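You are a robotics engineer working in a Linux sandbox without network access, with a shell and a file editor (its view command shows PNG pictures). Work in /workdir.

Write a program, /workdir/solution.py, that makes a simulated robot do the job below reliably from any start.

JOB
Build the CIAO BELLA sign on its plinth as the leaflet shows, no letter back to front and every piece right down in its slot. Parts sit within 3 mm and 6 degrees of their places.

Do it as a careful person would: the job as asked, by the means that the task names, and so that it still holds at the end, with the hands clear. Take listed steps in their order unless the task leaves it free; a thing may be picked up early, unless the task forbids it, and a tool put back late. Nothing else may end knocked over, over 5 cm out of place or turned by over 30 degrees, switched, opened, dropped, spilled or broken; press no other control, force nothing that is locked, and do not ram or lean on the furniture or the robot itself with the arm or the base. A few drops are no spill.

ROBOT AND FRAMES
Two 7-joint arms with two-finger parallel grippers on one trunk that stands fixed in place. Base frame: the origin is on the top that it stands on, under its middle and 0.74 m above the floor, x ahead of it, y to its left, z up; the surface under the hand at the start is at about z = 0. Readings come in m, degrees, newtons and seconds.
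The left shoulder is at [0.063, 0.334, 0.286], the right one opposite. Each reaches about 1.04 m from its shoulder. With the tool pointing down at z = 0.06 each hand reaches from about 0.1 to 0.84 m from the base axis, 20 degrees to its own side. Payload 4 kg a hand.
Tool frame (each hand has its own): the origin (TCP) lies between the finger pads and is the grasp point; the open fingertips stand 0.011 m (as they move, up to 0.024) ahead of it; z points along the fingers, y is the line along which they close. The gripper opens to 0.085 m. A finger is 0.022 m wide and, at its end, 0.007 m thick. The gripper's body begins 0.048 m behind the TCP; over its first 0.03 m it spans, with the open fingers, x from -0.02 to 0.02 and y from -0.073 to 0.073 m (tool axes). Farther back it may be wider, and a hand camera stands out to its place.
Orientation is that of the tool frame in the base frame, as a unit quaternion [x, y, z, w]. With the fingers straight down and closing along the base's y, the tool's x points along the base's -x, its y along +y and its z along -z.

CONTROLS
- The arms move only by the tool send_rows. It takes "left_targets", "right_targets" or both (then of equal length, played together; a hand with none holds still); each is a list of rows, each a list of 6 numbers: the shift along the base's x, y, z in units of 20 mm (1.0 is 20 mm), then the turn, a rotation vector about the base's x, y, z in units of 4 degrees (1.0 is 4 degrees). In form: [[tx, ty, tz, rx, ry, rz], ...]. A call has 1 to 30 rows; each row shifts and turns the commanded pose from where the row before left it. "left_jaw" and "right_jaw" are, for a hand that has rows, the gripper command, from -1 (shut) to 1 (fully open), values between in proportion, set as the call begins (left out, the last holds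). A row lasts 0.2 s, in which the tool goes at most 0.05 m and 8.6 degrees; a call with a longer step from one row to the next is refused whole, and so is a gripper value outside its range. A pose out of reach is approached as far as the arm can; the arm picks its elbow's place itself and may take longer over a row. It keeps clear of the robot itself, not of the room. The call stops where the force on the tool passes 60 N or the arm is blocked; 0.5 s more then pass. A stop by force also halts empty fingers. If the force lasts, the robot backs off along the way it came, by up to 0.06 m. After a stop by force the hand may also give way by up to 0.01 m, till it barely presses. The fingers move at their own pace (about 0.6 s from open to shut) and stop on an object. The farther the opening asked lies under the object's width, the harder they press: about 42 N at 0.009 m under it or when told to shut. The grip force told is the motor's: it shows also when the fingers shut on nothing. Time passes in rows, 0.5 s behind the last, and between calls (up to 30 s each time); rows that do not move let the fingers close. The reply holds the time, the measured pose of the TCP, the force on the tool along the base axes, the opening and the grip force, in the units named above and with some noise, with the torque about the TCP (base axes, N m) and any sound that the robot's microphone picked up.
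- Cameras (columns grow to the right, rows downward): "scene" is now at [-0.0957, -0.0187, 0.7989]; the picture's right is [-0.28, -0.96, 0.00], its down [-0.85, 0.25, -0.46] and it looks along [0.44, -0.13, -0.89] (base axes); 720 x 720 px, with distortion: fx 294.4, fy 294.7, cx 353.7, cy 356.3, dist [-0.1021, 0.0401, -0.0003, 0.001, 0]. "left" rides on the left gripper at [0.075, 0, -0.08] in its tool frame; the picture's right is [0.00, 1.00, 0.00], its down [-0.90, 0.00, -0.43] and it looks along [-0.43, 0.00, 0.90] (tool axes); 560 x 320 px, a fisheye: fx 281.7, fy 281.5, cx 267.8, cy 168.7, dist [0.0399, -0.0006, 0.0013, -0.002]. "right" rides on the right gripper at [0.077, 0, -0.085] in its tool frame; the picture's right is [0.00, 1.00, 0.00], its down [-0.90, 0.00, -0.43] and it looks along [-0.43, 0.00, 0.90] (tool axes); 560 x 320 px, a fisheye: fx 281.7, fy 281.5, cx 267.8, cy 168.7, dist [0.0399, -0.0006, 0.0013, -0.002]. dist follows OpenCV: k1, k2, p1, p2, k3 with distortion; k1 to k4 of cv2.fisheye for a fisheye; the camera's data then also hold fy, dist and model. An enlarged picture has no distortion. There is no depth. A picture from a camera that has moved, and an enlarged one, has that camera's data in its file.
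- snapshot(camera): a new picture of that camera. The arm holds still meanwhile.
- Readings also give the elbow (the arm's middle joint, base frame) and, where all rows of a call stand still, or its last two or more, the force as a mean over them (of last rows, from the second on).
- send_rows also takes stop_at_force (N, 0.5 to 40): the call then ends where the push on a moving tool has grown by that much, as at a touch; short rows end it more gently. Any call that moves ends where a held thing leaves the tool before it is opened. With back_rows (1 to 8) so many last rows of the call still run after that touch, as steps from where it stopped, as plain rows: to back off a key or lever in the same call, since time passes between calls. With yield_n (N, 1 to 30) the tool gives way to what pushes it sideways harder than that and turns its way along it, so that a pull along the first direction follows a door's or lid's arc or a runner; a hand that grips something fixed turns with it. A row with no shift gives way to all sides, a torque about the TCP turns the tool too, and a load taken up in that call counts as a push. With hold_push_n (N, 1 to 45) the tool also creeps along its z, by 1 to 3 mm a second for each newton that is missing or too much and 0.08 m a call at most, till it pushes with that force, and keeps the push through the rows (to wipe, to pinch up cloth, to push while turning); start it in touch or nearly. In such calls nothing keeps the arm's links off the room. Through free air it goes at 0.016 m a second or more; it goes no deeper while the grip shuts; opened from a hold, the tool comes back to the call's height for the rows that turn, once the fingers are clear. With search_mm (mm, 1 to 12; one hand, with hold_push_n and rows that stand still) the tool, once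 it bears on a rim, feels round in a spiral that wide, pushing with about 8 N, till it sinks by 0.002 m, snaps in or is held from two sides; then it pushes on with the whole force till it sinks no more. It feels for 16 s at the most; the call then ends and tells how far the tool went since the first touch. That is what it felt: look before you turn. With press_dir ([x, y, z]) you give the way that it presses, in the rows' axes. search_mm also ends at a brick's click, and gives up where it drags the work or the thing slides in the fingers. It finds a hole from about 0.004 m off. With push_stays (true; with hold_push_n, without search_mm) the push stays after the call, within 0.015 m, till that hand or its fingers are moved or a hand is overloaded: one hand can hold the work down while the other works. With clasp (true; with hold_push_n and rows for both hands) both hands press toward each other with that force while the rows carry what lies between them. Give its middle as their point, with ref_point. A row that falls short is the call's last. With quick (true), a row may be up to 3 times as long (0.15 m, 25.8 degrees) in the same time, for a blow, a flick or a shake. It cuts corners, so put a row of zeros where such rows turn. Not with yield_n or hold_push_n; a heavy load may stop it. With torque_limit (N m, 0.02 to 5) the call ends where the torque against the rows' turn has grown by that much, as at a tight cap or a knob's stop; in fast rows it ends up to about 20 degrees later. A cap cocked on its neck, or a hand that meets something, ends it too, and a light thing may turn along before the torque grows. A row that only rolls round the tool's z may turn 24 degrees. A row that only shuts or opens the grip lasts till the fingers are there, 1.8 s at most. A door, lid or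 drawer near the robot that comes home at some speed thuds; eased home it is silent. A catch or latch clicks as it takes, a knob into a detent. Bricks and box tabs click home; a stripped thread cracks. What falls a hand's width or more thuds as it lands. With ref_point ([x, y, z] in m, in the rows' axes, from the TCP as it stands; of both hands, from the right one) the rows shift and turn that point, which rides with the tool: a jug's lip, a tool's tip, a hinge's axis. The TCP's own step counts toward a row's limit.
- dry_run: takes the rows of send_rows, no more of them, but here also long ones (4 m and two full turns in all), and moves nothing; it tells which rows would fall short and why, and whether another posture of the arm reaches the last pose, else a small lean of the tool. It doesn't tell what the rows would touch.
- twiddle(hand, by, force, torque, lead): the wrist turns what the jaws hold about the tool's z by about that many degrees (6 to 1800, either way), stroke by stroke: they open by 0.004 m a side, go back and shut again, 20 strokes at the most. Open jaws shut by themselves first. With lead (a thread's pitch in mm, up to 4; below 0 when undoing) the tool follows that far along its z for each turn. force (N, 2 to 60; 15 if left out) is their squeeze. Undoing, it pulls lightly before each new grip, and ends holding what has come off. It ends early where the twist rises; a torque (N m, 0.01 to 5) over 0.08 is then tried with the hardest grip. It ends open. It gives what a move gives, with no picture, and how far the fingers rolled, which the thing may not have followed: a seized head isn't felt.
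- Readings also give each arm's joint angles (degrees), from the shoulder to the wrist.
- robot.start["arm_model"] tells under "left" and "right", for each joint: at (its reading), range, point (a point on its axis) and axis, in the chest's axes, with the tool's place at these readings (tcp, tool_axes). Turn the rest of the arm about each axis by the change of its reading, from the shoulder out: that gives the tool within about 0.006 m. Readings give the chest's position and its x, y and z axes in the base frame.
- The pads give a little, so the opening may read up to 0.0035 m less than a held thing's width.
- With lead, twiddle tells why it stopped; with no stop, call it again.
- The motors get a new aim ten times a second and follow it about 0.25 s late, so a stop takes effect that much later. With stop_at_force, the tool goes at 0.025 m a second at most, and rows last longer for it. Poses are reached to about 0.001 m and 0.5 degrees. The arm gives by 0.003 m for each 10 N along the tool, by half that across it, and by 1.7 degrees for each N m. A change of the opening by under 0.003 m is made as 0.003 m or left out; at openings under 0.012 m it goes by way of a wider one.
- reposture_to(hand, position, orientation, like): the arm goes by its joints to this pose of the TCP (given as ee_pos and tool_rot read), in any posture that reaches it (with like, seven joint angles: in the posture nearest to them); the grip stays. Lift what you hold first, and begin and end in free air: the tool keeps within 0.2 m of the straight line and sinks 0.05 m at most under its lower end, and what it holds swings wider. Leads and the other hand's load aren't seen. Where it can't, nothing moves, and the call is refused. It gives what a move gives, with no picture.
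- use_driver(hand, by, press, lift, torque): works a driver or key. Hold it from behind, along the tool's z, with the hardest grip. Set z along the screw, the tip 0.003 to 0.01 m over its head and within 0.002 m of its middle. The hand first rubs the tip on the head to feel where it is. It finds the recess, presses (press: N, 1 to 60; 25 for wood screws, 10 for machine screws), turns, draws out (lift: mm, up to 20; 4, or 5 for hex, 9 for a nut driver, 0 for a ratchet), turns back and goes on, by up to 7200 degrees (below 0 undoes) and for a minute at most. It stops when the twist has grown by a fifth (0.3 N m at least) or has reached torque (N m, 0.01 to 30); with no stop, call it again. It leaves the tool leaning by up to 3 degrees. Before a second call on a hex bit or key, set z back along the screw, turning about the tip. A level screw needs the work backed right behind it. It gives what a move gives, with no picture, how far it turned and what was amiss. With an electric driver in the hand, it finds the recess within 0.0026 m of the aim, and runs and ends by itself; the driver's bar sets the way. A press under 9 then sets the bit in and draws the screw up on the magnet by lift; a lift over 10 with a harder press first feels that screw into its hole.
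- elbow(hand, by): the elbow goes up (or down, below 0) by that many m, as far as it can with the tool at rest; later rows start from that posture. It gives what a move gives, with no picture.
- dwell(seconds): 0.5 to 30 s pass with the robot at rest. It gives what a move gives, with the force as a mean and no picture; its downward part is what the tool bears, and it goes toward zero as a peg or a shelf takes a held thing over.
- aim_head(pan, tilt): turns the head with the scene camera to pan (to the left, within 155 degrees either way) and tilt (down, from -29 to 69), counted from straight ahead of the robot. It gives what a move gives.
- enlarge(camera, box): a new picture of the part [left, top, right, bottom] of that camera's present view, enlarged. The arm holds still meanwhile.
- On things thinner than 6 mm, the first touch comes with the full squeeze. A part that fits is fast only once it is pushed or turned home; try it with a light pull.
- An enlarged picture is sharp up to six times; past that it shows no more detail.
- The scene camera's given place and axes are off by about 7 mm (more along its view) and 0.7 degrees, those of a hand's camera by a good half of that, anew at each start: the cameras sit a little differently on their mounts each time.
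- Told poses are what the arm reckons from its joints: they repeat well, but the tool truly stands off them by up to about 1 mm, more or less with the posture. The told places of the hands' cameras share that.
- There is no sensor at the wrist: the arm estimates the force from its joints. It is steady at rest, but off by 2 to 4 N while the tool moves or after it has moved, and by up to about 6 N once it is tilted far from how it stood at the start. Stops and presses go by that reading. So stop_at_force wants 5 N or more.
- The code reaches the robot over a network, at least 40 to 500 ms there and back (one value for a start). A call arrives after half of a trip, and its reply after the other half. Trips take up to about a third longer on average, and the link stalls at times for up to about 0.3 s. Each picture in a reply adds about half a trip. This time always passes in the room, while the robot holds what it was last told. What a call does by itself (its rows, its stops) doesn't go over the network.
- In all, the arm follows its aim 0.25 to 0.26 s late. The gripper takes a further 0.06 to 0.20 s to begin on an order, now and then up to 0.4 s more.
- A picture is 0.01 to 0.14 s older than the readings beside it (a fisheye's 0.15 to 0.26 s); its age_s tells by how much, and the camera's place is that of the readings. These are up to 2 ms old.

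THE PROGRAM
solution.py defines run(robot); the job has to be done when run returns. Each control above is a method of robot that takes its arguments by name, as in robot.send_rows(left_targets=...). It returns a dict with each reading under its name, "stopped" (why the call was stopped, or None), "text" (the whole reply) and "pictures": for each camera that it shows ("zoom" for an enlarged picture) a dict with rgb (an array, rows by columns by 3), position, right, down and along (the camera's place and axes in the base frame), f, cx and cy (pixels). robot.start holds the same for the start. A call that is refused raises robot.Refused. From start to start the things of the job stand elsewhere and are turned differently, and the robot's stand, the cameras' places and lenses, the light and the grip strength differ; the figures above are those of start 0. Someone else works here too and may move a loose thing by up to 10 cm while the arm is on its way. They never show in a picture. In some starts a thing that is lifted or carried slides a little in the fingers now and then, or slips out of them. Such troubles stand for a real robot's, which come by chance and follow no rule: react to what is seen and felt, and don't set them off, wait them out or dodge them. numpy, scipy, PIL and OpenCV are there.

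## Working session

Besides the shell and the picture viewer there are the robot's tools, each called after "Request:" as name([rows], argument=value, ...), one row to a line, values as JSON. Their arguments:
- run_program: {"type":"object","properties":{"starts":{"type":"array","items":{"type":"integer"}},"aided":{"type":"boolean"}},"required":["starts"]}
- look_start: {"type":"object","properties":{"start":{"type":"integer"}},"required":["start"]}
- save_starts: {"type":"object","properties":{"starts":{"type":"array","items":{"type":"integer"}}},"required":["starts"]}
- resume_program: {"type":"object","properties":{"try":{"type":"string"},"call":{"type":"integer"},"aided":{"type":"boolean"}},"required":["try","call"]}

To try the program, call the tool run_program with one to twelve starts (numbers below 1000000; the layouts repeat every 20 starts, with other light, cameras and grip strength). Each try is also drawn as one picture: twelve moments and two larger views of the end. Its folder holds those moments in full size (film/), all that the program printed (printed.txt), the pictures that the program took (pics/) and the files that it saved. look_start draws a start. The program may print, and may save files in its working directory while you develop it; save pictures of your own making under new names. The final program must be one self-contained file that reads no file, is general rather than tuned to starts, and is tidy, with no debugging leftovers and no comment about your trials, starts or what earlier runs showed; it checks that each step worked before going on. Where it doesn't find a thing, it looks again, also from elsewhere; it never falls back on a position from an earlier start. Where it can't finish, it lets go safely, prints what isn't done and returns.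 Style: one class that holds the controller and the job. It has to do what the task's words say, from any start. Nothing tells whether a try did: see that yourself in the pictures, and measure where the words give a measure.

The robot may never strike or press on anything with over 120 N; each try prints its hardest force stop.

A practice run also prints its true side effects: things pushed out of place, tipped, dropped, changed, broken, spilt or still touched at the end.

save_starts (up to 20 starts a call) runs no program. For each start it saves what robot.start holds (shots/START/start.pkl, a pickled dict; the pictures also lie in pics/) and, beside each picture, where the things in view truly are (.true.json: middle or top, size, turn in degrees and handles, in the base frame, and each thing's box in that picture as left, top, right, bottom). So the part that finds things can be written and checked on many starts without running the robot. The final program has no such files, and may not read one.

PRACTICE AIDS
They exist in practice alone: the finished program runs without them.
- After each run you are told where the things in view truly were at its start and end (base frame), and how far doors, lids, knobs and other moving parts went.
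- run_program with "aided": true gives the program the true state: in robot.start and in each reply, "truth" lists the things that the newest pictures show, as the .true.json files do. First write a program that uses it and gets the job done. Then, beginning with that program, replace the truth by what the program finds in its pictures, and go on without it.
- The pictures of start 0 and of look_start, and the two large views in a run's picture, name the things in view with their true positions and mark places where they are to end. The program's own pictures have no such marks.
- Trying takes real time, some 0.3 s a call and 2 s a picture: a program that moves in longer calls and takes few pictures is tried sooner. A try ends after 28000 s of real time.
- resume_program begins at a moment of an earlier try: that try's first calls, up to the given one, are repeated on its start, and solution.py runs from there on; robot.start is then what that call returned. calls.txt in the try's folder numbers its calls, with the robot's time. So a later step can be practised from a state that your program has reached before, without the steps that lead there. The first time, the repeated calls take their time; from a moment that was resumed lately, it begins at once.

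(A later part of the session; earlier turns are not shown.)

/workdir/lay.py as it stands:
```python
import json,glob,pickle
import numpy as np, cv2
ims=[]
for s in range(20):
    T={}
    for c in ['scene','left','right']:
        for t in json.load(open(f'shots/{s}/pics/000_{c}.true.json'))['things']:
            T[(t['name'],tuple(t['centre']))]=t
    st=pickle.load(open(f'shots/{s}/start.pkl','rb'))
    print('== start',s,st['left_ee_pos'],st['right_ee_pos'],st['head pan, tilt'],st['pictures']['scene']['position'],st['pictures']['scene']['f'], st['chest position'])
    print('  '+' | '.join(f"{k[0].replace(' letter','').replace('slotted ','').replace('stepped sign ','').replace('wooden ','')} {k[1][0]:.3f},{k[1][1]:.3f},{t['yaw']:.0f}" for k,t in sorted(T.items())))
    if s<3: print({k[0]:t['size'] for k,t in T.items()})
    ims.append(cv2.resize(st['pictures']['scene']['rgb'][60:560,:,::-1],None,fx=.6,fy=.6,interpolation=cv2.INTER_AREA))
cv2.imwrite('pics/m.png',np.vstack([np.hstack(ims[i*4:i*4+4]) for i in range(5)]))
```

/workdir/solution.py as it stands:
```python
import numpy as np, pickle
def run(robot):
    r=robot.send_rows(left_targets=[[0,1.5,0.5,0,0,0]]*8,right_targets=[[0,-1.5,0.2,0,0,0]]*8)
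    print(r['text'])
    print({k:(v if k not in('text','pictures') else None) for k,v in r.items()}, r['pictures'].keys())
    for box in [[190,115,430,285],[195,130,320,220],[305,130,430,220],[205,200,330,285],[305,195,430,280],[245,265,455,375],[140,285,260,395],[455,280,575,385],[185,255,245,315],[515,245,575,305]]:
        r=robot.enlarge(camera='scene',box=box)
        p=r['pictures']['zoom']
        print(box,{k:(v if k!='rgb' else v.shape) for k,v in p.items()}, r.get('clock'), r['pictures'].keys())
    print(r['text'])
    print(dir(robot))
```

Request:
run_program(starts=[1], aided=true)

```text
start 1: the program ran to its end; ended at 7 s after 11 calls; force stops 0; side effects: none; picture: runs/003_start1/film.png
truly, at the start (base frame, m): pink b letter middle [0.19, -0.354, 0.046], turned -101.0 degrees; pink e letter middle [0.201, 0.24, 0.046], turned 98.0 degrees; pink l letter middle [0.276, -0.301, 0.046], turned -101.0 degrees; pink l letter middle [0.266, 0.317, 0.046], turned 98.0 degrees; pink a letter middle [0.251, -0.434, 0.046], turned -101.0 degrees; wooden lemon middle [0.358, -0.447, 0.036], turned -147.0 degrees; blue c letter middle [0.275, 0.25, 0.046], turned 98.0 degrees; blue i letter middle [0.202, -0.287, 0.046], turned -101.0 degrees; blue a letter middle [0.183, 0.375, 0.046], turned -82.0 degrees; blue o letter middle [0.192, 0.307, 0.046], turned -82.0 degrees; wooden lemon middle [0.374, 0.281, 0.036], turned -108.0 degrees; leaflet middle [0.513, 0.052, 0.133], turned -89.0 degrees; stepped sign plinth middle [0.258, -0.01, 0.046], turned -90.0 degrees; slotted letter holder middle [0.229, 0.312, 0.011], turned -82.0 degrees; slotted letter holder middle [0.226, -0.361, 0.011], turned -101.0 degrees
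truly, at the end (base frame, m): pink b letter middle [0.19, -0.354, 0.046], turned -101.0 degrees; pink e letter middle [0.201, 0.24, 0.046], turned 98.0 degrees; pink l letter middle [0.276, -0.301, 0.046], turned -101.0 degrees; pink l letter middle [0.266, 0.317, 0.046], turned 98.0 degrees; pink a letter middle [0.251, -0.434, 0.046], turned -101.0 degrees; wooden lemon middle [0.358, -0.447, 0.036], turned -147.0 degrees; blue c letter middle [0.275, 0.25, 0.046], turned 98.0 degrees; blue i letter middle [0.202, -0.287, 0.046], turned -101.0 degrees; blue a letter middle [0.183, 0.375, 0.046], turned -82.0 degrees; blue o letter middle [0.192, 0.307, 0.046], turned -82.0 degrees; wooden lemon middle [0.374, 0.281, 0.036], turned -108.0 degrees; slotted letter holder middle [0.226, -0.361, 0.011], turned -101.0 degrees; slotted letter holder middle [0.229, 0.312, 0.011], turned -82.0 degrees
24]), 'along': array([ 0.362 , -0.0154, -0.932 ]), 'f': 2256.9, 'cx': 852.3, 'cy': 1006.3, 'age_s': 0.041, 'rgb': (720, 720, 3)} None dict_keys(['zoom'])
[305, 195, 430, 280] {'position': array([-0.1012, -0.0025,  0.7923]), 'right': array([-0.0426, -0.9991,  0.    ]), 'down': array([-0.9312,  0.0397, -0.3624]), 'along': array([ 0.362 , -0.0154, -0.932 ]), 'f': 2291.2, 'cx': 280.8, 'cy': 1040.3, 'age_s': 0.03, 'rgb': (720, 720, 3)} None dict_keys(['zoom'])
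[245, 265, 455, 375] {'position': array([-0.1012, -0.0025,  0.7923]), 'right': array([-0.0426, -0.9991,  0.    ]), 'down': array([-0.9312,  0.0397, -0.3624]), 'along': array([ 0.362 , -0.0154, -0.932 ]), 'f': 1372.4, 'cx': 373.0, 'cy': 484.5, 'age_s': 0.038, 'rgb': (720, 720, 3)} None dict_keys(['zoom'])
[140, 285, 260, 395] {'position': array([-0.1012, -0.0025,  0.7923]), 'right': array([-0.0426, -0.9991,  0.    ]), 'down': array([-0.9312,  0.0397, -0.3624]), 'along': array([ 0.362 , -0.0154, -0.932 ]), 'f': 2310.4, 'cx': 1257.7, 'cy': 455.5, 'age_s': 0.051, 'rgb': (720, 720, 3)} None dict_keys(['zoom'])
[455, 280, 575, 385] {'position': array([-0.1012, -0.0025,  0.7923]), 'right': array([-0.0426, -0.9991,  0.    ]), 'down': array([-0.9312,  0.0397, -0.3624]), 'along': array([ 0.362 , -0.0154, -0.932 ]), 'f': 2313.6, 'cx': -582.4, 'cy': 500.0, 'age_s': 0.029, 'rgb': (720, 720, 3)} None dict_keys(['zoom'])
[185, 255, 245, 315] {'position': array([-0.1012, -0.0025,  0.7923]), 'right': array([-0.0426, -0.9991,  0.    ]), 'down': array([-0.9312,  0.0397, -0.3624]), 'along': array([ 0.362 , -0.0154, -0.932 ]), 'f': 4614.3, 'cx': 1969.4, 'cy': 1187.2, 'age_s': 0.051, 'rgb': (720, 720, 3)} None dict_keys(['zoom'])
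[515, 245, 575, 305] {'position': array([-0.1012, -0.0025,  0.7923]), 'right': array([-0.0426, -0.9991,  0.    ]), 'down': array([-0.9312,  0.0397, -0.3624]), 'along': array([ 0.362 , -0.0154, -0.932 ]), 'f': 4501.5, 'cx': -1821.6, 'cy': 1288.3, 'age_s': 0.04, 'rgb': (720, 720, 3)} None dict_keys(['zoom'])
11.11 times; it has an f, cx and cy of its own
['Refused', '__class__', '__delattr__', '__dict__', '__dir__', '__doc__', '__eq__', '__firstlineno__', '__format__', '__ge__', '__getattr__', '__getattribute__', '__getstate__', '__gt__', '__hash__', '__init__', '__init_subclass__', '__le__', '__lt__', '__module__', '__ne__', '__new__', '__reduce__', '__reduce_ex__', '__repr__', '__setattr__', '__sizeof__', '__static_attributes__', '__str__', '__subclasshook__', '__weakref__', '_answer', '_n', 'start']
```

```bash
cd /workdir; ls -R runs/003_start1 | head -70; cat runs/003_start1/printed.txt | head -30; cat runs/003_start1/calls.txt
```

```text
runs/003_start1:
calls.txt
film
film.png
pics
printed.txt
solution.py

runs/003_start1/film:
00_0s.png
01_0s.png
02_0s.png
03_5s.png
04_5s.png
05_5s.png
06_5s.png
07_5s.png
08_5s.png
09_7s.png
10_7s.png
11_7s.png

runs/003_start1/pics:
000_left.json
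000_left.png
000_right.json
000_right.png
000_scene.json
000_scene.png
002_zoom.json
002_zoom.png
003_zoom.json
003_zoom.png
004_zoom.json
004_zoom.png
005_zoom.json
005_zoom.png
006_zoom.json
006_zoom.png
007_zoom.json
007_zoom.png
008_zoom.json
008_zoom.png
010_zoom.json
010_zoom.png
011_zoom.json
011_zoom.png
012_zoom.json
012_zoom.png
clock: 2.6
left_ee_pos: [0.4267, 0.4093, 0.3767]
left_tool_rot: [0.0, 1.0, 0.0, 0.0]
left_ft_force: [0.7, -0.4, 0.0]
left_wrist_torque: [0.03, 0.11, -0.02]
left_gripper_width: 0.0851
left_finger_force: 0.1
left_joint angles: [-59.7, 17.8, -65.1, 83.0, 16.0, 89.3, 175.5]
left_elbow: [0.1139, 0.441, 0.688]
right_ee_pos: [0.4134, -0.4415, 0.3845]
right_tool_rot: [0.001, 1.0, 0.002, 0.001]
right_ft_force: [-0.3, 0.9, -2.4]
right_wrist_torque: [-0.08, 0.03, -0.04]
right_gripper_width: 0.0851
right_finger_force: 0.0
right_joint angles: [-71.4, 24.0, -81.2, 82.4, 23.6, 93.3, 172.4]
right_elbow: [0.103, -0.49, 0.6732]
left joints allow a turn about the tool's z of: [40.0, -360.0]
right joints allow a turn about the tool's z of: [360.0, -30.0]
chest position: [-0.0001, -0.0, 0.2858]
chest axes: [[1.0, 0.0, 0.0], [0.0, 1.0, 0.0], [0.0, 0.0, 1.0]]
head pan, tilt: [-2.4, 68.8]
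{'stopped': None, 'text': None, 'clock': 2.6, 'left_ee_pos': [0.4267, 0.4093, 0.3767], 'left_tool_rot': [0.0, 1.0, 0.0, 0.0], 'left_ft_force': [0.7, -0.4, 0.0], 'left_wrist_torque': [0.03, 0.11, -0.02], 'left_gripper_width': 0.0851, 'left_finger_force': 0.1, 'left_joint angles': [-59.7, 17.8, -65.1, 83.0, 16.0, 89.3, 175.5], 'left_elbow': [0.1139, 0.441, 0.688], 'right_ee_pos': [0.4134, -0.4415, 0.3845], 'right_tool_rot': [0.001, 1.0, 0.002, 0.001], 'right_ft_force': [-0.3, 0.9, -2.4], 'right_wrist_torque': [-0.08, 0.03, -0.04], 'right_gripper_width': 0.0851, 'right_finger_force': 0.0, 'right_joint angles': [-71.4, 24.0, -81.2, 82.4, 23.6, 93.3, 172.4], 'right_elbow': [0.103, -0.49, 0.6732], "left joints allow a turn about the tool's z of": [40.0, -360.0], "right joints allow a turn about the tool's z of": [360.0, -30.0], 'chest position': [-0.0001, -0.0, 0.2858], 'chest axes': [[1.0, 0.0, 0.0], [0.0, 1.0, 0.0], [0.0, 0.0, 1.0]], 'head pan, tilt': [-2.4, 68.8], 'truth': [{'name': 'pink b letter', 'centre': [0.19, -0.354, 0.046], 'size': [0.05, 0.018, 0.08], 'yaw': -101.0, 'tilt': 0, 'foot_top_z': [0.006, 0.086]}, {'name': 'pink e letter', 'centre': [0.201, 0.24, 0.046], 'size': [0.05, 0.018, 0.08], 'yaw': 98.0, 'tilt': 0, 'foot_top_z': [0.006, 0.086]}, {'name': 'pink l letter', 'centre': [0.276, -0.301, 0.046], 'size': [0.05, 0.018, 0.08], 'yaw': -101.0, 'tilt': 0, 'foot_top_z': [0.006, 0.086]}, {'name': 'pink l letter', 'centre': [0.266, 0.317, 0.046], 'size': [0.05, 0.018, 0.08], 'yaw': 98.0, 'tilt': 0, 'foot_top_z': [0.006, 0.086]}, {'name': 'pink a letter', 'centre': [0.251, -0.434, 0.046], 'size': [0.05, 0.018, 0.08], 'yaw': -101.0, 'tilt': 0, 'foot_top_z': [0.006, 0.086]}, {'name': 'wooden lemon', 'centre': [0.358, -0.447, 0.036], 'size': [0.052, 0.018, 0.073], 'yaw':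 -147.0, 'tilt': 0, 'foot_top_z': [0.0, 0.073]}, {'name': 'blue c letter', 'centre': [0.275, 0.25, 0.046], 'size': [0.05, 0.018, 0.08], 'yaw': 98.0, 'tilt': 0, 'foot_top_z': [0.006, 0.086]}, {'name': 'blue i letter', 'centre': [0.202, -0.287, 0.046], 'size': [0.05, 0.018, 0.08], 'yaw': -101.0, 'tilt': 0, 'foot_top_z': [0.006, 0.086]}, {'name': 'blue a letter', 'centre': [0.183, 0.375, 0.046], 'size': [0.05, 0.018, 0.08], 'yaw': -82.0, 'tilt': 0, 'foot_top_z': [0.006, 0.086]}, {'name': 'blue o letter', 'centre': [0.192, 0.307, 0.046], 'size': [0.05, 0.018, 0.08], 'yaw': -82.0, 'tilt': 0, 'foot_top_z': [0.006, 0.086]}, {'name': 'wooden lemon', 'centre': [0.374, 0.281, 0.036], 'size': [0.052, 0.018, 0.073], 'yaw': -108.0, 'tilt': 0, 'foot_top_z': [0.0, 0.073]}, {'name': 'slotted letter holder', 'centre': [0.226, -0.361, 0.011], 'size': [0.21, 0.12, 0.022], 'yaw': -101.0, 'tilt': 0, 'foot_top_z': [0.0, 0.022]}, {'name': 'slotted letter holder', 'centre': [0.229, 0.312, 0.011], 'size': [0.21, 0.12, 0.022], 'yaw': -82.0, 'tilt': 0, 'foot_top_z': [0.0, 0.022]}], 'pictures': None} dict_keys([])
[190, 115, 430, 285] {'position': array([-0.1012, -0.0025,  0.7923]), 'right': array([-0.0426, -0.9991,  0.    ]), 'down': array([-0.9312,  0.0397, -0.3624]), 'along': array([ 0.362 , -0.0154, -0.932 ]), 'f': 1163.7, 'cx': 493.3, 'cy': 825.3, 'age_s': 0.052, 'rgb': (720, 720, 3)} None dict_keys(['zoom'])
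[195, 130, 320, 220] {'position': array([-0.1012, -0.0025,  0.7923]), 'right': array([-0.0426, -0.9991,  0.    ]), 'down': array([-0.9312,  0.0397, -0.3624]), 'along': array([ 0.362 , -0.0154, -0.932 ]), 'f': 2214.6, 'cx': 906.7, 'cy': 1381.4, 'age_s': 0.05, 'rgb': (720, 720, 3)} None dict_keys(['zoom'])
[305, 130, 430, 220] {'position': array([-0.1012, -0.0025,  0.7923]), 'right': array([-0.0426, -0.9991,  0.    ]), 'down': array([-0.9312,  0.0397, -0.3624]), 'along': array([ 0.362 , -0.0154, -0.932 ]), 'f': 2261.5, 'cx': 281.0, 'cy': 1395.7, 'age_s': 0.029, 'rgb': (720, 720, 3)} None dict_keys(['zoom'])
[205, 200, 330, 285] {'position': array([-0.1012, -0.0025,  0.7923]), 'right': array([-0.0426, -0.9991,  0.    ]), 'down': array([-0.9312,  0.0397, -0.3624]), 'along': array([ 0.362 , -0.0154, -0.932 ]), 'f': 2256.9, 'cx': 852.3, 'cy': 1006.3, 'age_s': 0.041, 'rgb': (720, 720, 3)} None dict_keys(['zoom'])
[305, 195, 430, 280] {'position': array([-0.1012, -0.0025,  0.7923]), 'right': array([-0.0426, -0.9991,  0.    ]), 'down': array([-0.9312,  0.0397, -0.3624]), 'along': array([ 0.362 , -0.0154, -0.932 ]), 'f': 2291.2, 'cx': 280.8, 'cy': 1040.3, 'age_s': 0.03, 'rgb': (720, 720, 3)} None dict_keys(['zoom'])
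[245, 265, 455, 375] {'position': array([-0.1012, -0.0025,  0.7923]), 'right': array([-0.0426, -0.9991,  0.    ]), 'down': array([-0.9312,  0.0397, -0.3624]), 'along': array([ 0.362 , -0.0154, -0.932 ]), 'f': 1372.4, 'cx': 373.0, 'cy': 484.5, 'age_s': 0.038, 'rgb': (720, 720, 3)} None dict_keys(['zoom'])
[140, 285, 260, 395] {'position': array([-0.1012, -0.0025,  0.7923]), 'right': array([-0.0426, -0.9991,  0.    ]), 'down': array([-0.9312,  0.0397, -0.3624]), 'along': array([ 0.362 , -0.0154, -0.932 ]), 'f': 2310.4, 'cx': 1257.7, 'cy': 455.5, 'age_s': 0.051, 'rgb': (720, 720, 3)} None dict_keys(['zoom'])
1 2.6 s send_rows
2 2.9 s enlarge
3 3.2 s enlarge
4 3.6 s enlarge
5 4.0 s enlarge
6 4.4 s enlarge
7 4.8 s enlarge
8 5.2 s enlarge
9 5.6 s enlarge
10 6.0 s enlarge
11 6.3 s enlarge
```

View /workdir/runs/003_start1/pics/002_zoom.png

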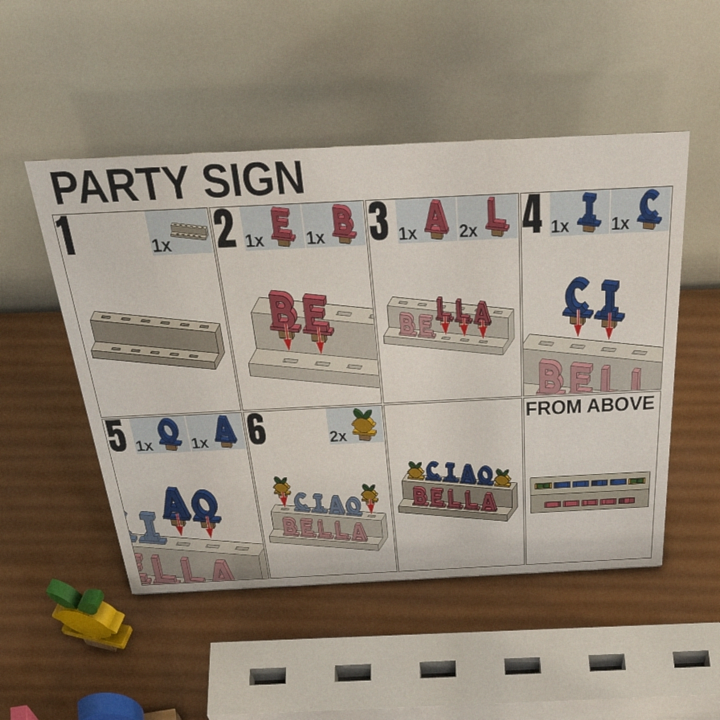

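```bash
cd /workdir; cat > mont.py <<'E'
import sys,cv2,numpy as np
def mont(files,out,cols=2,scale=1.0):
    ims=[cv2.imread(f) if isinstance(f,str) else f for f in files]
    ims=[cv2.resize(i,None,fx=scale,fy=scale,interpolation=cv2.INTER_AREA) for i in ims]
    h=max(i.shape[0] for i in ims); w=max(i.shape[1] for i in ims)
    rows=(len(ims)+cols-1)//cols
    M=np.zeros((rows*h,cols*w,3),np.uint8)
    for k,i in enumerate(ims):
        if i.ndim==2: i=cv2.cvtColor(i,cv2.COLOR_GRAY2BGR)
        M[k//cols*h:k//cols*h+i.shape[0],k%cols*w:k%cols*w+i.shape[1]]=i
    cv2.imwrite(out,M)
if __name__=='__main__':
    mont(sys.argv[4:],sys.argv[1],int(sys.argv[2]),float(sys.argv[3]))
E
P=runs/003_start1/pics; python3 mont.py pics/a.png 2 1 $P/00{3,4,5,6}_zoom.png; python3 mont.py pics/b.png 2 1 $P/0{07,08,10,11}_zoom.png
```

```text
(no output)
```

View /workdir/pics/a.png

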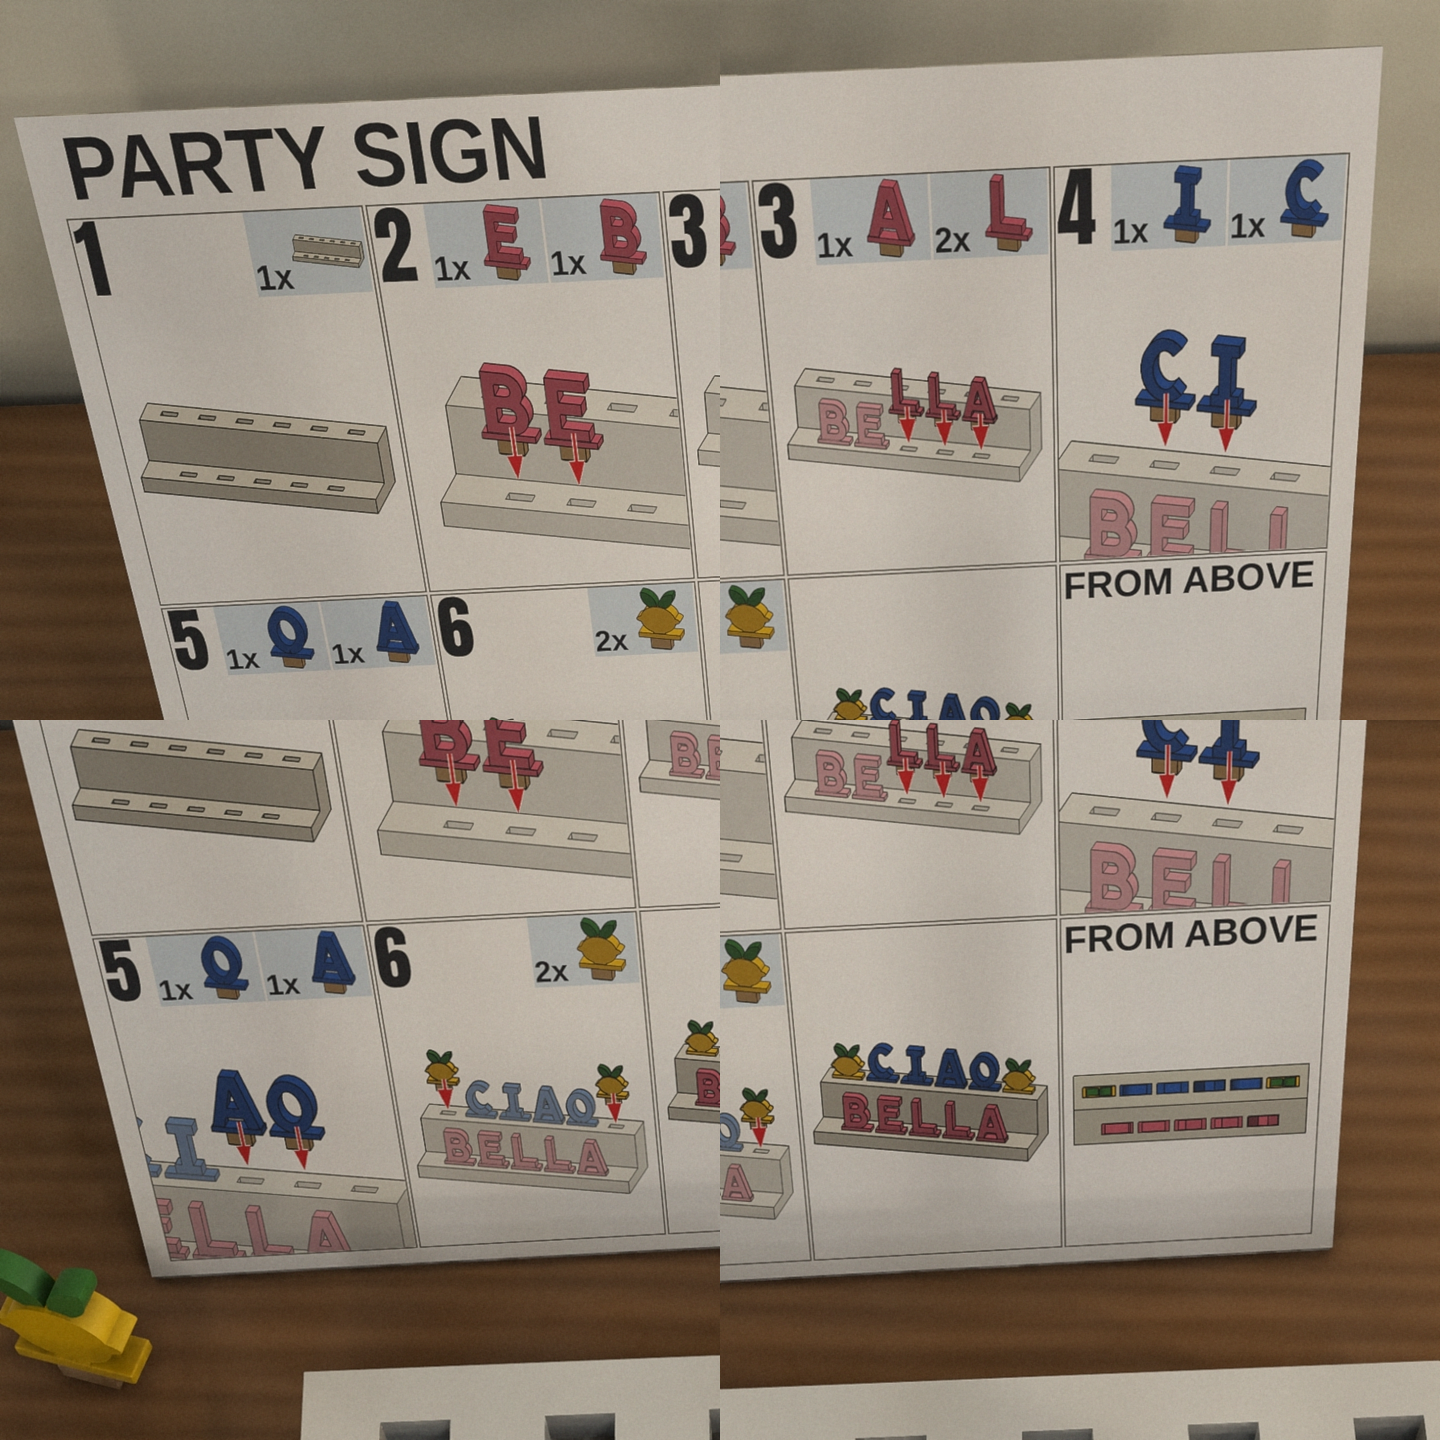

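View /workdir/pics/b.png

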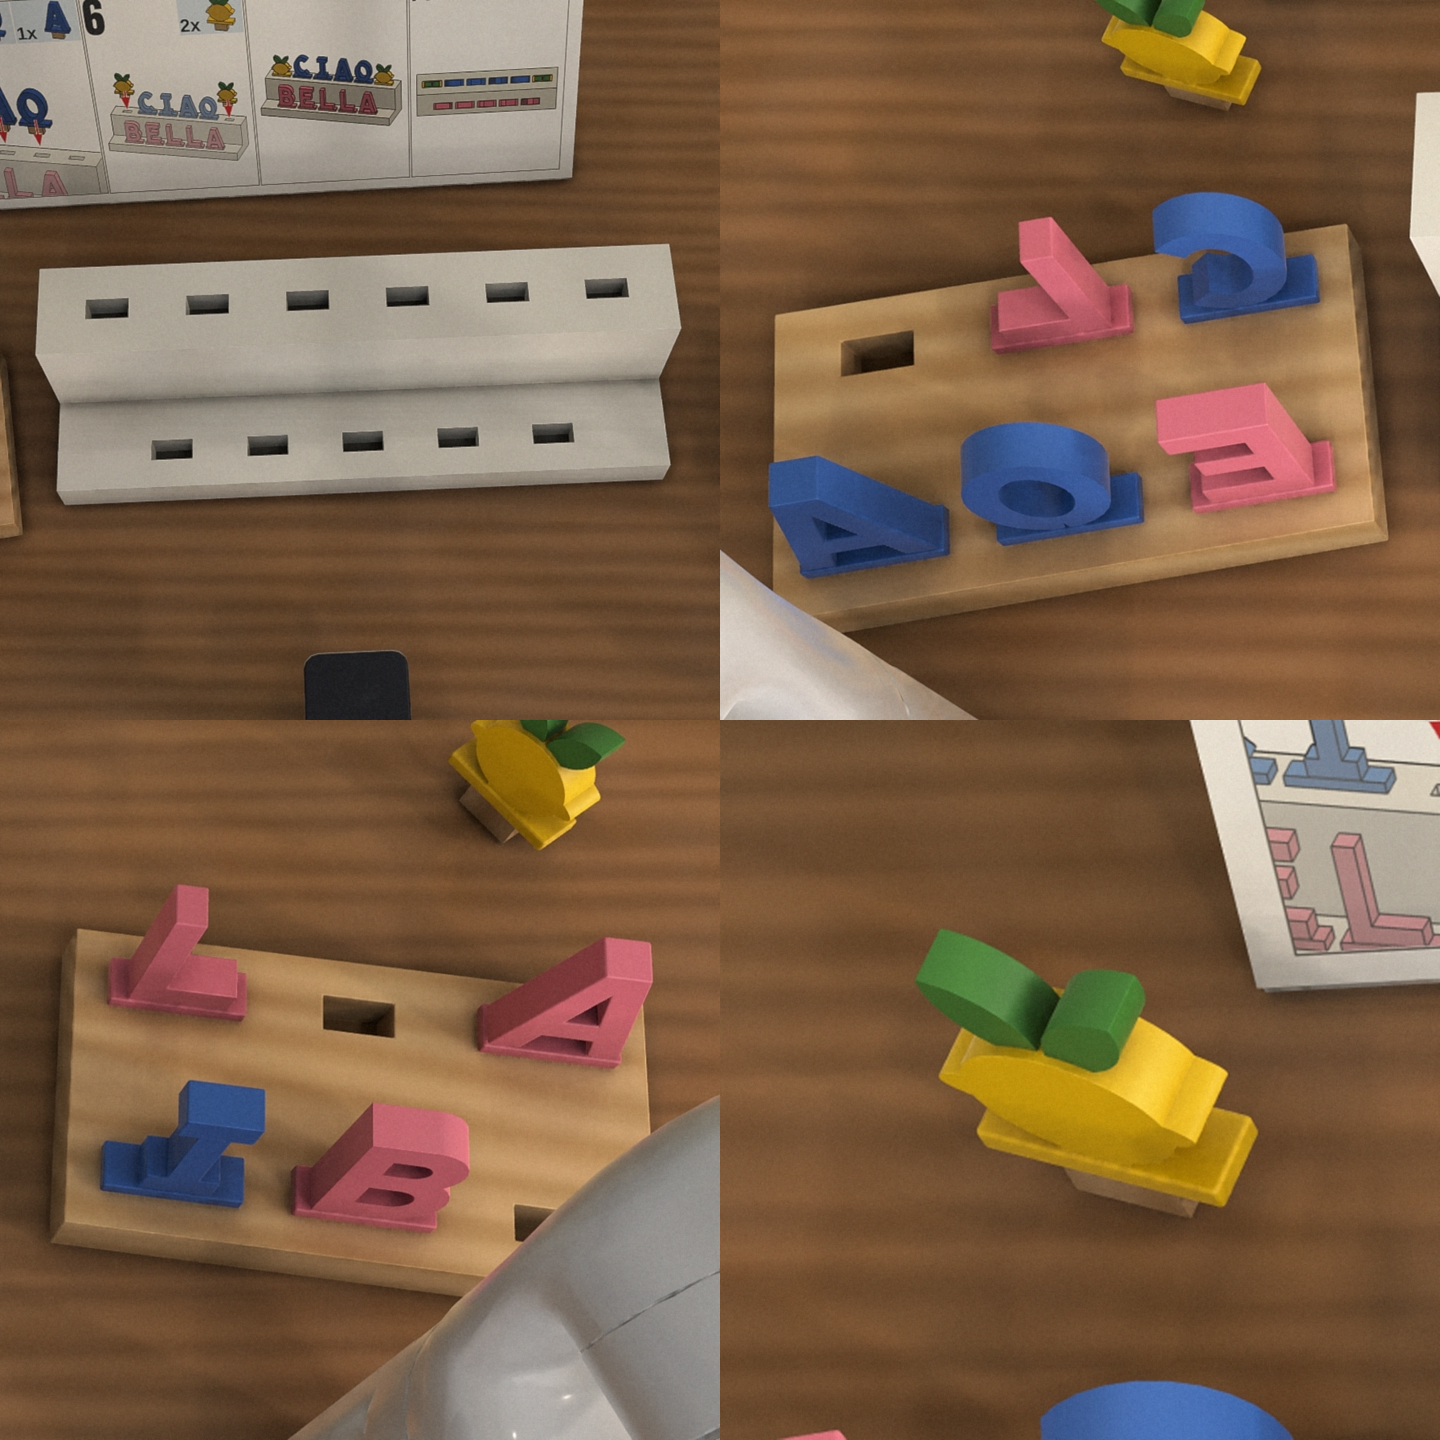

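Request:
look_start(start=6)

```text
clock: 0.0
left_ee_pos: [0.5434, -0.0088, 0.3075]
left_tool_rot: [0.0, 1.0, 0.0, 0.0]
left_ft_force: [0.0, 0.0, 0.0]
left_wrist_torque: [0.0, 0.0, 0.0]
left_gripper_width: 0.0853
left_finger_force: 0.1
left_joint angles: [30.3, 41.6, -12.0, 46.2, 8.0, 92.7, 141.0]
left_elbow: [0.3032, 0.1939, 0.6009]
right_ee_pos: [0.1725, -0.6608, 0.3112]
right_tool_rot: [0.0, 1.0, 0.0, 0.0]
right_ft_force: [0.0, 0.0, 0.0]
right_wrist_torque: [0.0, 0.0, 0.0]
right_gripper_width: 0.0853
right_finger_force: 0.1
right_joint angles: [-42.2, 6.4, 33.0, 99.9, -3.6, 74.8, -104.0]
right_elbow: [0.0929, -0.3678, 0.7039]
chest position: [0.0001, -0.0001, 0.2859]
chest axes: [[1.0, -0.0002, 0.0], [0.0002, 1.0, 0.0], [0.0, 0.0, 1.0]]
head pan, tilt: [-20.9, 65.0]
pictures: runs/004_start6/pics/000_scene.png, runs/004_start6/pics/000_right.png, runs/004_start6/pics/000_left.png
```

View /workdir/runs/003_start1/film.png

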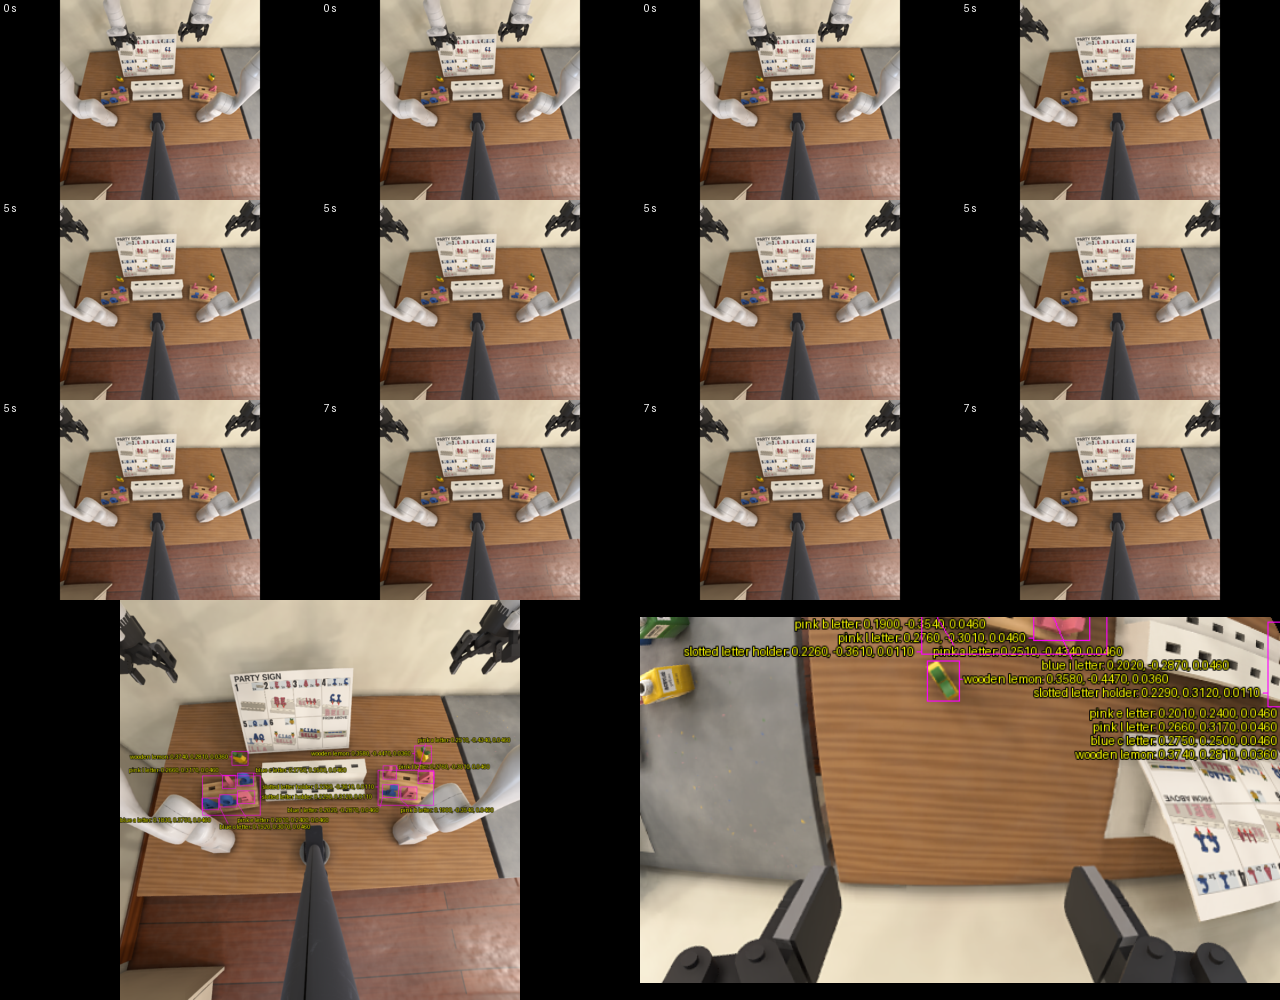

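```bash
cd /workdir
cat > kin.py <<'E'
import numpy as np, pickle
from scipy.spatial.transform import Rotation as Rot
for s in [0,1,6]:
    st=pickle.load(open(f'shots/{s}/start.pkl','rb'))
    for h in ['left','right']:
        m=st['arm_model'][h]
        q=np.radians(m['at']); P=np.array(m['point']);A=np.array(m['axis'])
        # bring to zero
        R=np.eye(3);t=np.zeros(3);out=[]
        for i in range(7):
            out.append((R@P[i]+t,R@A[i]))
            Ri=Rot.from_rotvec(-q[i]*A[i]/np.linalg.norm(A[i])).as_matrix()
            t=R@(P[i]-Ri@P[i])+t; R=R@Ri
        if s==0 or h=='left':
          print(s,h)
          for p,a in out: print('  ',p.round(4),a.round(3))
          print('  tcp',(R@m['tcp']+t).round(4),(R@np.array(m['tool_axes']).T).round(3).tolist())
E
python3 kin.py
```

```text
0 left
   [ 0.06    0.33   -0.1283] [ 0.  0. -1.]
   [0.06   0.3354 0.    ] [-0.  1.  0.]
   [0.06   0.3418 0.2104] [0. 0. 1.]
   [0.06   0.3353 0.4208] [0. 1. 0.]
   [0.0599 0.329  0.6292] [0. 0. 1.]
   [0.0599 0.3288 0.7351] [0. 1. 0.]
   [0.0599 0.3287 0.9026] [-0. -0.  1.]
  tcp [0.0599 0.3287 1.0446] [[-1.0, -0.0, -0.0], [0.0, -1.0, -0.0], [-0.0, -0.0, 1.0]]
0 right
   [ 0.06   -0.33   -0.1283] [0. 0. 1.]
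   [ 0.06   -0.3354  0.    ] [0. 1. 0.]
   [ 0.06   -0.3418  0.2104] [ 0. -0. -1.]
   [ 0.06   -0.3354  0.4208] [ 0.  1. -0.]
   [ 0.0599 -0.329   0.6293] [-0. -0. -1.]
   [ 0.06   -0.3289  0.7351] [ 0.  1. -0.]
   [ 0.0599 -0.3286  0.9025] [ 0. -0. -1.]
  tcp [ 0.0599 -0.3286  1.0446] [[-1.0, -0.0, -0.0], [0.0, -1.0, 0.0], [-0.0, 0.0, 1.0]]
1 left
   [ 0.06    0.33   -0.1283] [ 0.  0. -1.]
   [0.06   0.3353 0.    ] [0. 1. 0.]
   [0.06   0.3417 0.2104] [ 0. -0.  1.]
   [0.0599 0.3354 0.4208] [-0.  1. -0.]
   [0.0599 0.329  0.6293] [-0.  0.  1.]
   [0.0599 0.3289 0.7352] [-0.  1. -0.]
   [0.0598 0.3287 0.9027] [-0.  0.  1.]
  tcp [0.0597 0.3287 1.0447] [[-1.0, 0.0, -0.0], [-0.0, -1.0, 0.0], [-0.0, 0.0, 1.0]]
6 left
   [ 0.06    0.33   -0.1283] [ 0.  0. -1.]
   [0.06   0.3353 0.    ] [-0.  1.  0.]
   [0.06   0.3417 0.2104] [-0.  0.  1.]
   [0.06   0.3353 0.4208] [-0.  1.  0.]
   [0.06   0.329  0.6292] [-0. -0.  1.]
   [0.0599 0.3288 0.7351] [0. 1. 0.]
   [0.0599 0.3286 0.9026] [ 0. -0.  1.]
  tcp [0.0598 0.3285 1.0446] [[-1.0, -0.0, 0.0], [0.0, -1.0, -0.0], [0.0, -0.0, 1.0]]
```

View /workdir/runs/004_start6/pics/000_scene.png

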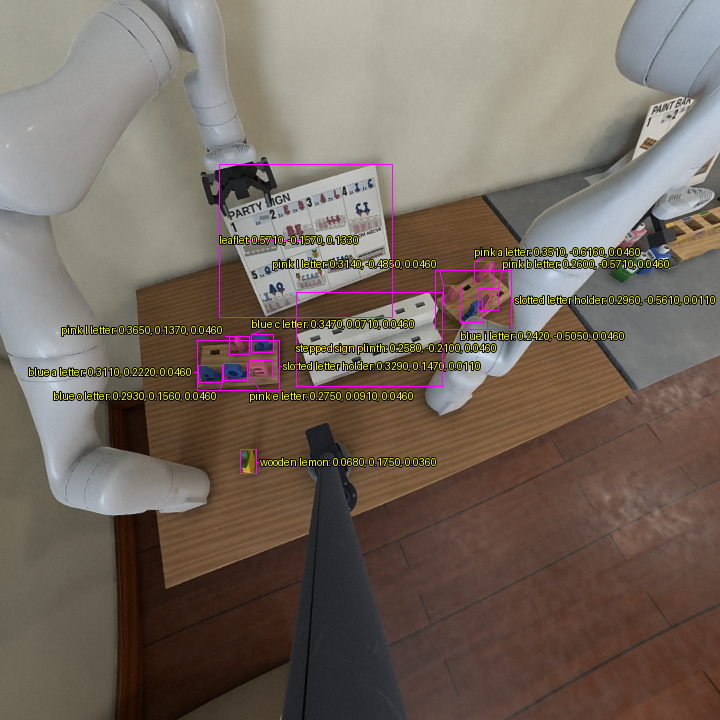

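```bash
cd /workdir; mkdir -p dev; cat > dev/lib.py <<'E'
import numpy as np, pickle, time, json
from scipy.spatial.transform import Rotation as Rot
def rv(v): return Rot.from_rotvec(v).as_matrix()
def Rz(d): return rv([0,0,np.radians(d)])
DOWN=np.diag([-1.,1,-1])
class X:
    def __init__(s,robot):
        s.r=robot; s.st=dict(robot.start); s.log=[]
        s.chest=np.array(s.st['chest position']); s.mount={}
        for h in ('left','right'):
            if h in s.st['pictures']:
                p=s.st['pictures'][h]; P,R=s.pose(h)
                s.mount[h]=(R.T@(p['position']-P),R.T@np.array([p['right'],p['down'],p['along']]).T)
    def pose(s,h): return np.array(s.st[h+'_ee_pos']),Rot.from_quat(s.st[h+'_tool_rot']).as_matrix()
    def q(s,h): return np.array(s.st[h+'_joint angles'])
    def fk(s,h,q):
        m=s.st['arm_model'][h]; R=np.eye(3); t=s.chest.copy(); Ps=[];As=[]
        for i in range(7):
            p=np.array(m['point'][i]);a=np.array(m['axis'][i]);a=a/np.linalg.norm(a)
            Ps.append(R@p+t);As.append(R@a)
            Ri=rv(a*np.radians(q[i]-m['at'][i])); t=R@(p-Ri@p)+t; R=R@Ri
        return R@m['tcp']+t,R@np.array(m['tool_axes']).T,np.array(Ps),np.array(As)
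    def ik(s,h,P,R):
        rg=np.array(s.st['arm_model'][h]['range']); best=None
        W=P-R[:,2]*0.3095; b=np.array([.06,.33 if h=='left' else -.33]); az=np.degrees(np.arctan2(*(W[:2]-b)[::-1]))
        for q5 in(0,90,-90):
          for q7 in (-120,0,120):
            q=np.array([-az if h=='left' else az,20,0,90,q5,70,q7],float)
            for it in range(60):
                p,r,Ps,As=s.fk(h,q)
                e=np.r_[P-p,0.3*Rot.from_matrix(R@r.T).as_rotvec()]
                if np.abs(e).max()<1e-4:break
                J=np.vstack([np.cross(As,p-Ps).T,0.3*As.T])
                w=np.array([1,1,.1,1,1,1,1]);J=J*w
                d=np.degrees(w*(J.T@np.linalg.solve(J@J.T+1e-4*np.eye(6),e))); d*=min(1,25/np.abs(d).max())
                q=np.clip(q+d,rg[:,0]+2,rg[:,1]-2)
            else: continue
            c=abs(q[2])+.2*np.abs(q-s.q(h)).sum()
            if best is None or c<best[0]: best=(c,q)
        return None if best is None else best[1]
    def upd(s,r):
        s.st.update({k:v for k,v in r.items() if k!='pictures'})
        if r.get('stopped'): print('STOP',r['stopped'])
        return r
    def line(s,h,P,R,step=0.035,jaw=None,**kw):
        p,r=s.pose(h); d=np.array(P)-p; w=np.degrees(Rot.from_matrix(R@r.T).as_rotvec())
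        n=int(max(1,np.ceil(np.linalg.norm(d)/step),np.ceil(np.linalg.norm(w)/8)))
        row=list(np.r_[d/n/.02,w/n/4])
        while n>0:
            k=min(n,30);n-=k
            a={h+'_targets':[row]*k,**kw}
            if jaw is not None:a[h+'_jaw']=jaw
            o=s.upd(s.r.send_rows(**a))
            if o['stopped']:break
        return o
    def jaw(s,h,w):
        return s.upd(s.r.send_rows(**{h+'_targets':[[0]*6]*4,h+'_jaw':float(w/0.085*2-1)}))
    def go(s,h,P,R):
        q=s.ik(h,np.array(P),R)
        if q is None: print('no ik',h,np.round(P,3)); return False
        t=s.st['clock']
        try: o=s.upd(s.r.reposture_to(hand=h,position=[float(x) for x in P],orientation=[float(x) for x in Rot.from_matrix(R).as_quat()],like=[float(x) for x in q]))
        except s.r.Refused as e: print('refused',h,np.round(P,3),q.round(),e); return False
        p,r=s.pose(h)
        print('go',h,'dt %.1f'%(s.st['clock']-t),'err',((p-P)*1e3).round(1),'%.2f'%np.degrees(Rot.from_matrix(R@r.T).magnitude()),'dq',(s.q(h)-q).round(1),'q',q.round(),'fk',((s.fk(h,s.q(h))[0]-p)*1e3).round(1))
        return True
    def viewpose(s,h,T,az,el,dist):
        a,e=np.radians([az,el]); along=-np.array([np.cos(a)*np.cos(e),np.sin(a)*np.cos(e),np.sin(e)])
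        right=np.array([np.sin(a),-np.cos(a),0]); Rc=np.array([right,np.cross(along,right),along]).T
        t,m=s.mount[h]; R=Rot.from_matrix(Rc@m.T).as_matrix()
        return np.array(T)-along*dist-R@t,R
    def shot(s,h,box=None,tag=''):
        r=s.r.snapshot(camera=h) if box is None else s.r.enlarge(camera=h,box=[int(b) for b in box])
        p=dict(r['pictures'][h if box is None else 'zoom']); p.update(cam=h,tag=tag,box=box,left=s.pose('left'),right_=s.pose('right'))
        s.log.append(p); return p
    def save(s): pickle.dump(s.log,open('log.pkl','wb'))
    def truth(s):
        return s.r.start['truth']
E
cat > dev/e1.py <<'E'
def run(robot):
    x=X(robot); print(x.mount)
    for h,y in(('left',.35),('right',-.45)): x.go(h,[.35,y,.35],DOWN)
    for h,sg in (('left',1),('right',-1)):
        for az in (180,180-sg*60,sg*90,sg*45,180+sg*60,-sg*90):
            for T,el,d in (([.308,-.06,.06],65,.33),):
                if x.go(h,*x.viewpose(h,T,az,el,d)):
                    x.upd(robot.dwell(seconds=.5))
                    x.shot(h,tag='plinth'); p=x.shot(h,[110,8,430,319],tag='plinthz')
                    print({k:(v if k!='rgb' else v.shape) for k,v in p.items() if k in('f','cx','cy','rgb')})
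        x.go(h,[.35,.35*sg-.05,.35],DOWN)
    for h,Ts in (('left',[[.309,.355],[.307,.287],[.304,.219],[.382,.284],[.379,.216]]),('right',[[.31,-.317],[.315,-.385],[.385,-.312],[.394,-.447]])):
        for T in Ts:
            if x.go(h,*x.viewpose(h,T+[.05],10 if h=='left' else -10,50,.28)):
                x.upd(robot.dwell(seconds=.5))
                x.shot(h,[220,120,316,216],tag='letter')
        x.go(h,[.35,.35 if h=='left' else -.45,.35],DOWN)
    h='right'
    for az,el in((123,35),(123,60),(-57,50),(-57,80),(213,60)):
        if x.go(h,*x.viewpose(h,[.517,-.519,.036],az,el,.26)):
            x.upd(robot.dwell(seconds=.5))
            x.shot(h,[220,120,316,216],tag='lemon')
    x.save()
E
cat dev/lib.py dev/e1.py > solution.py
```

```text
(no output)
```

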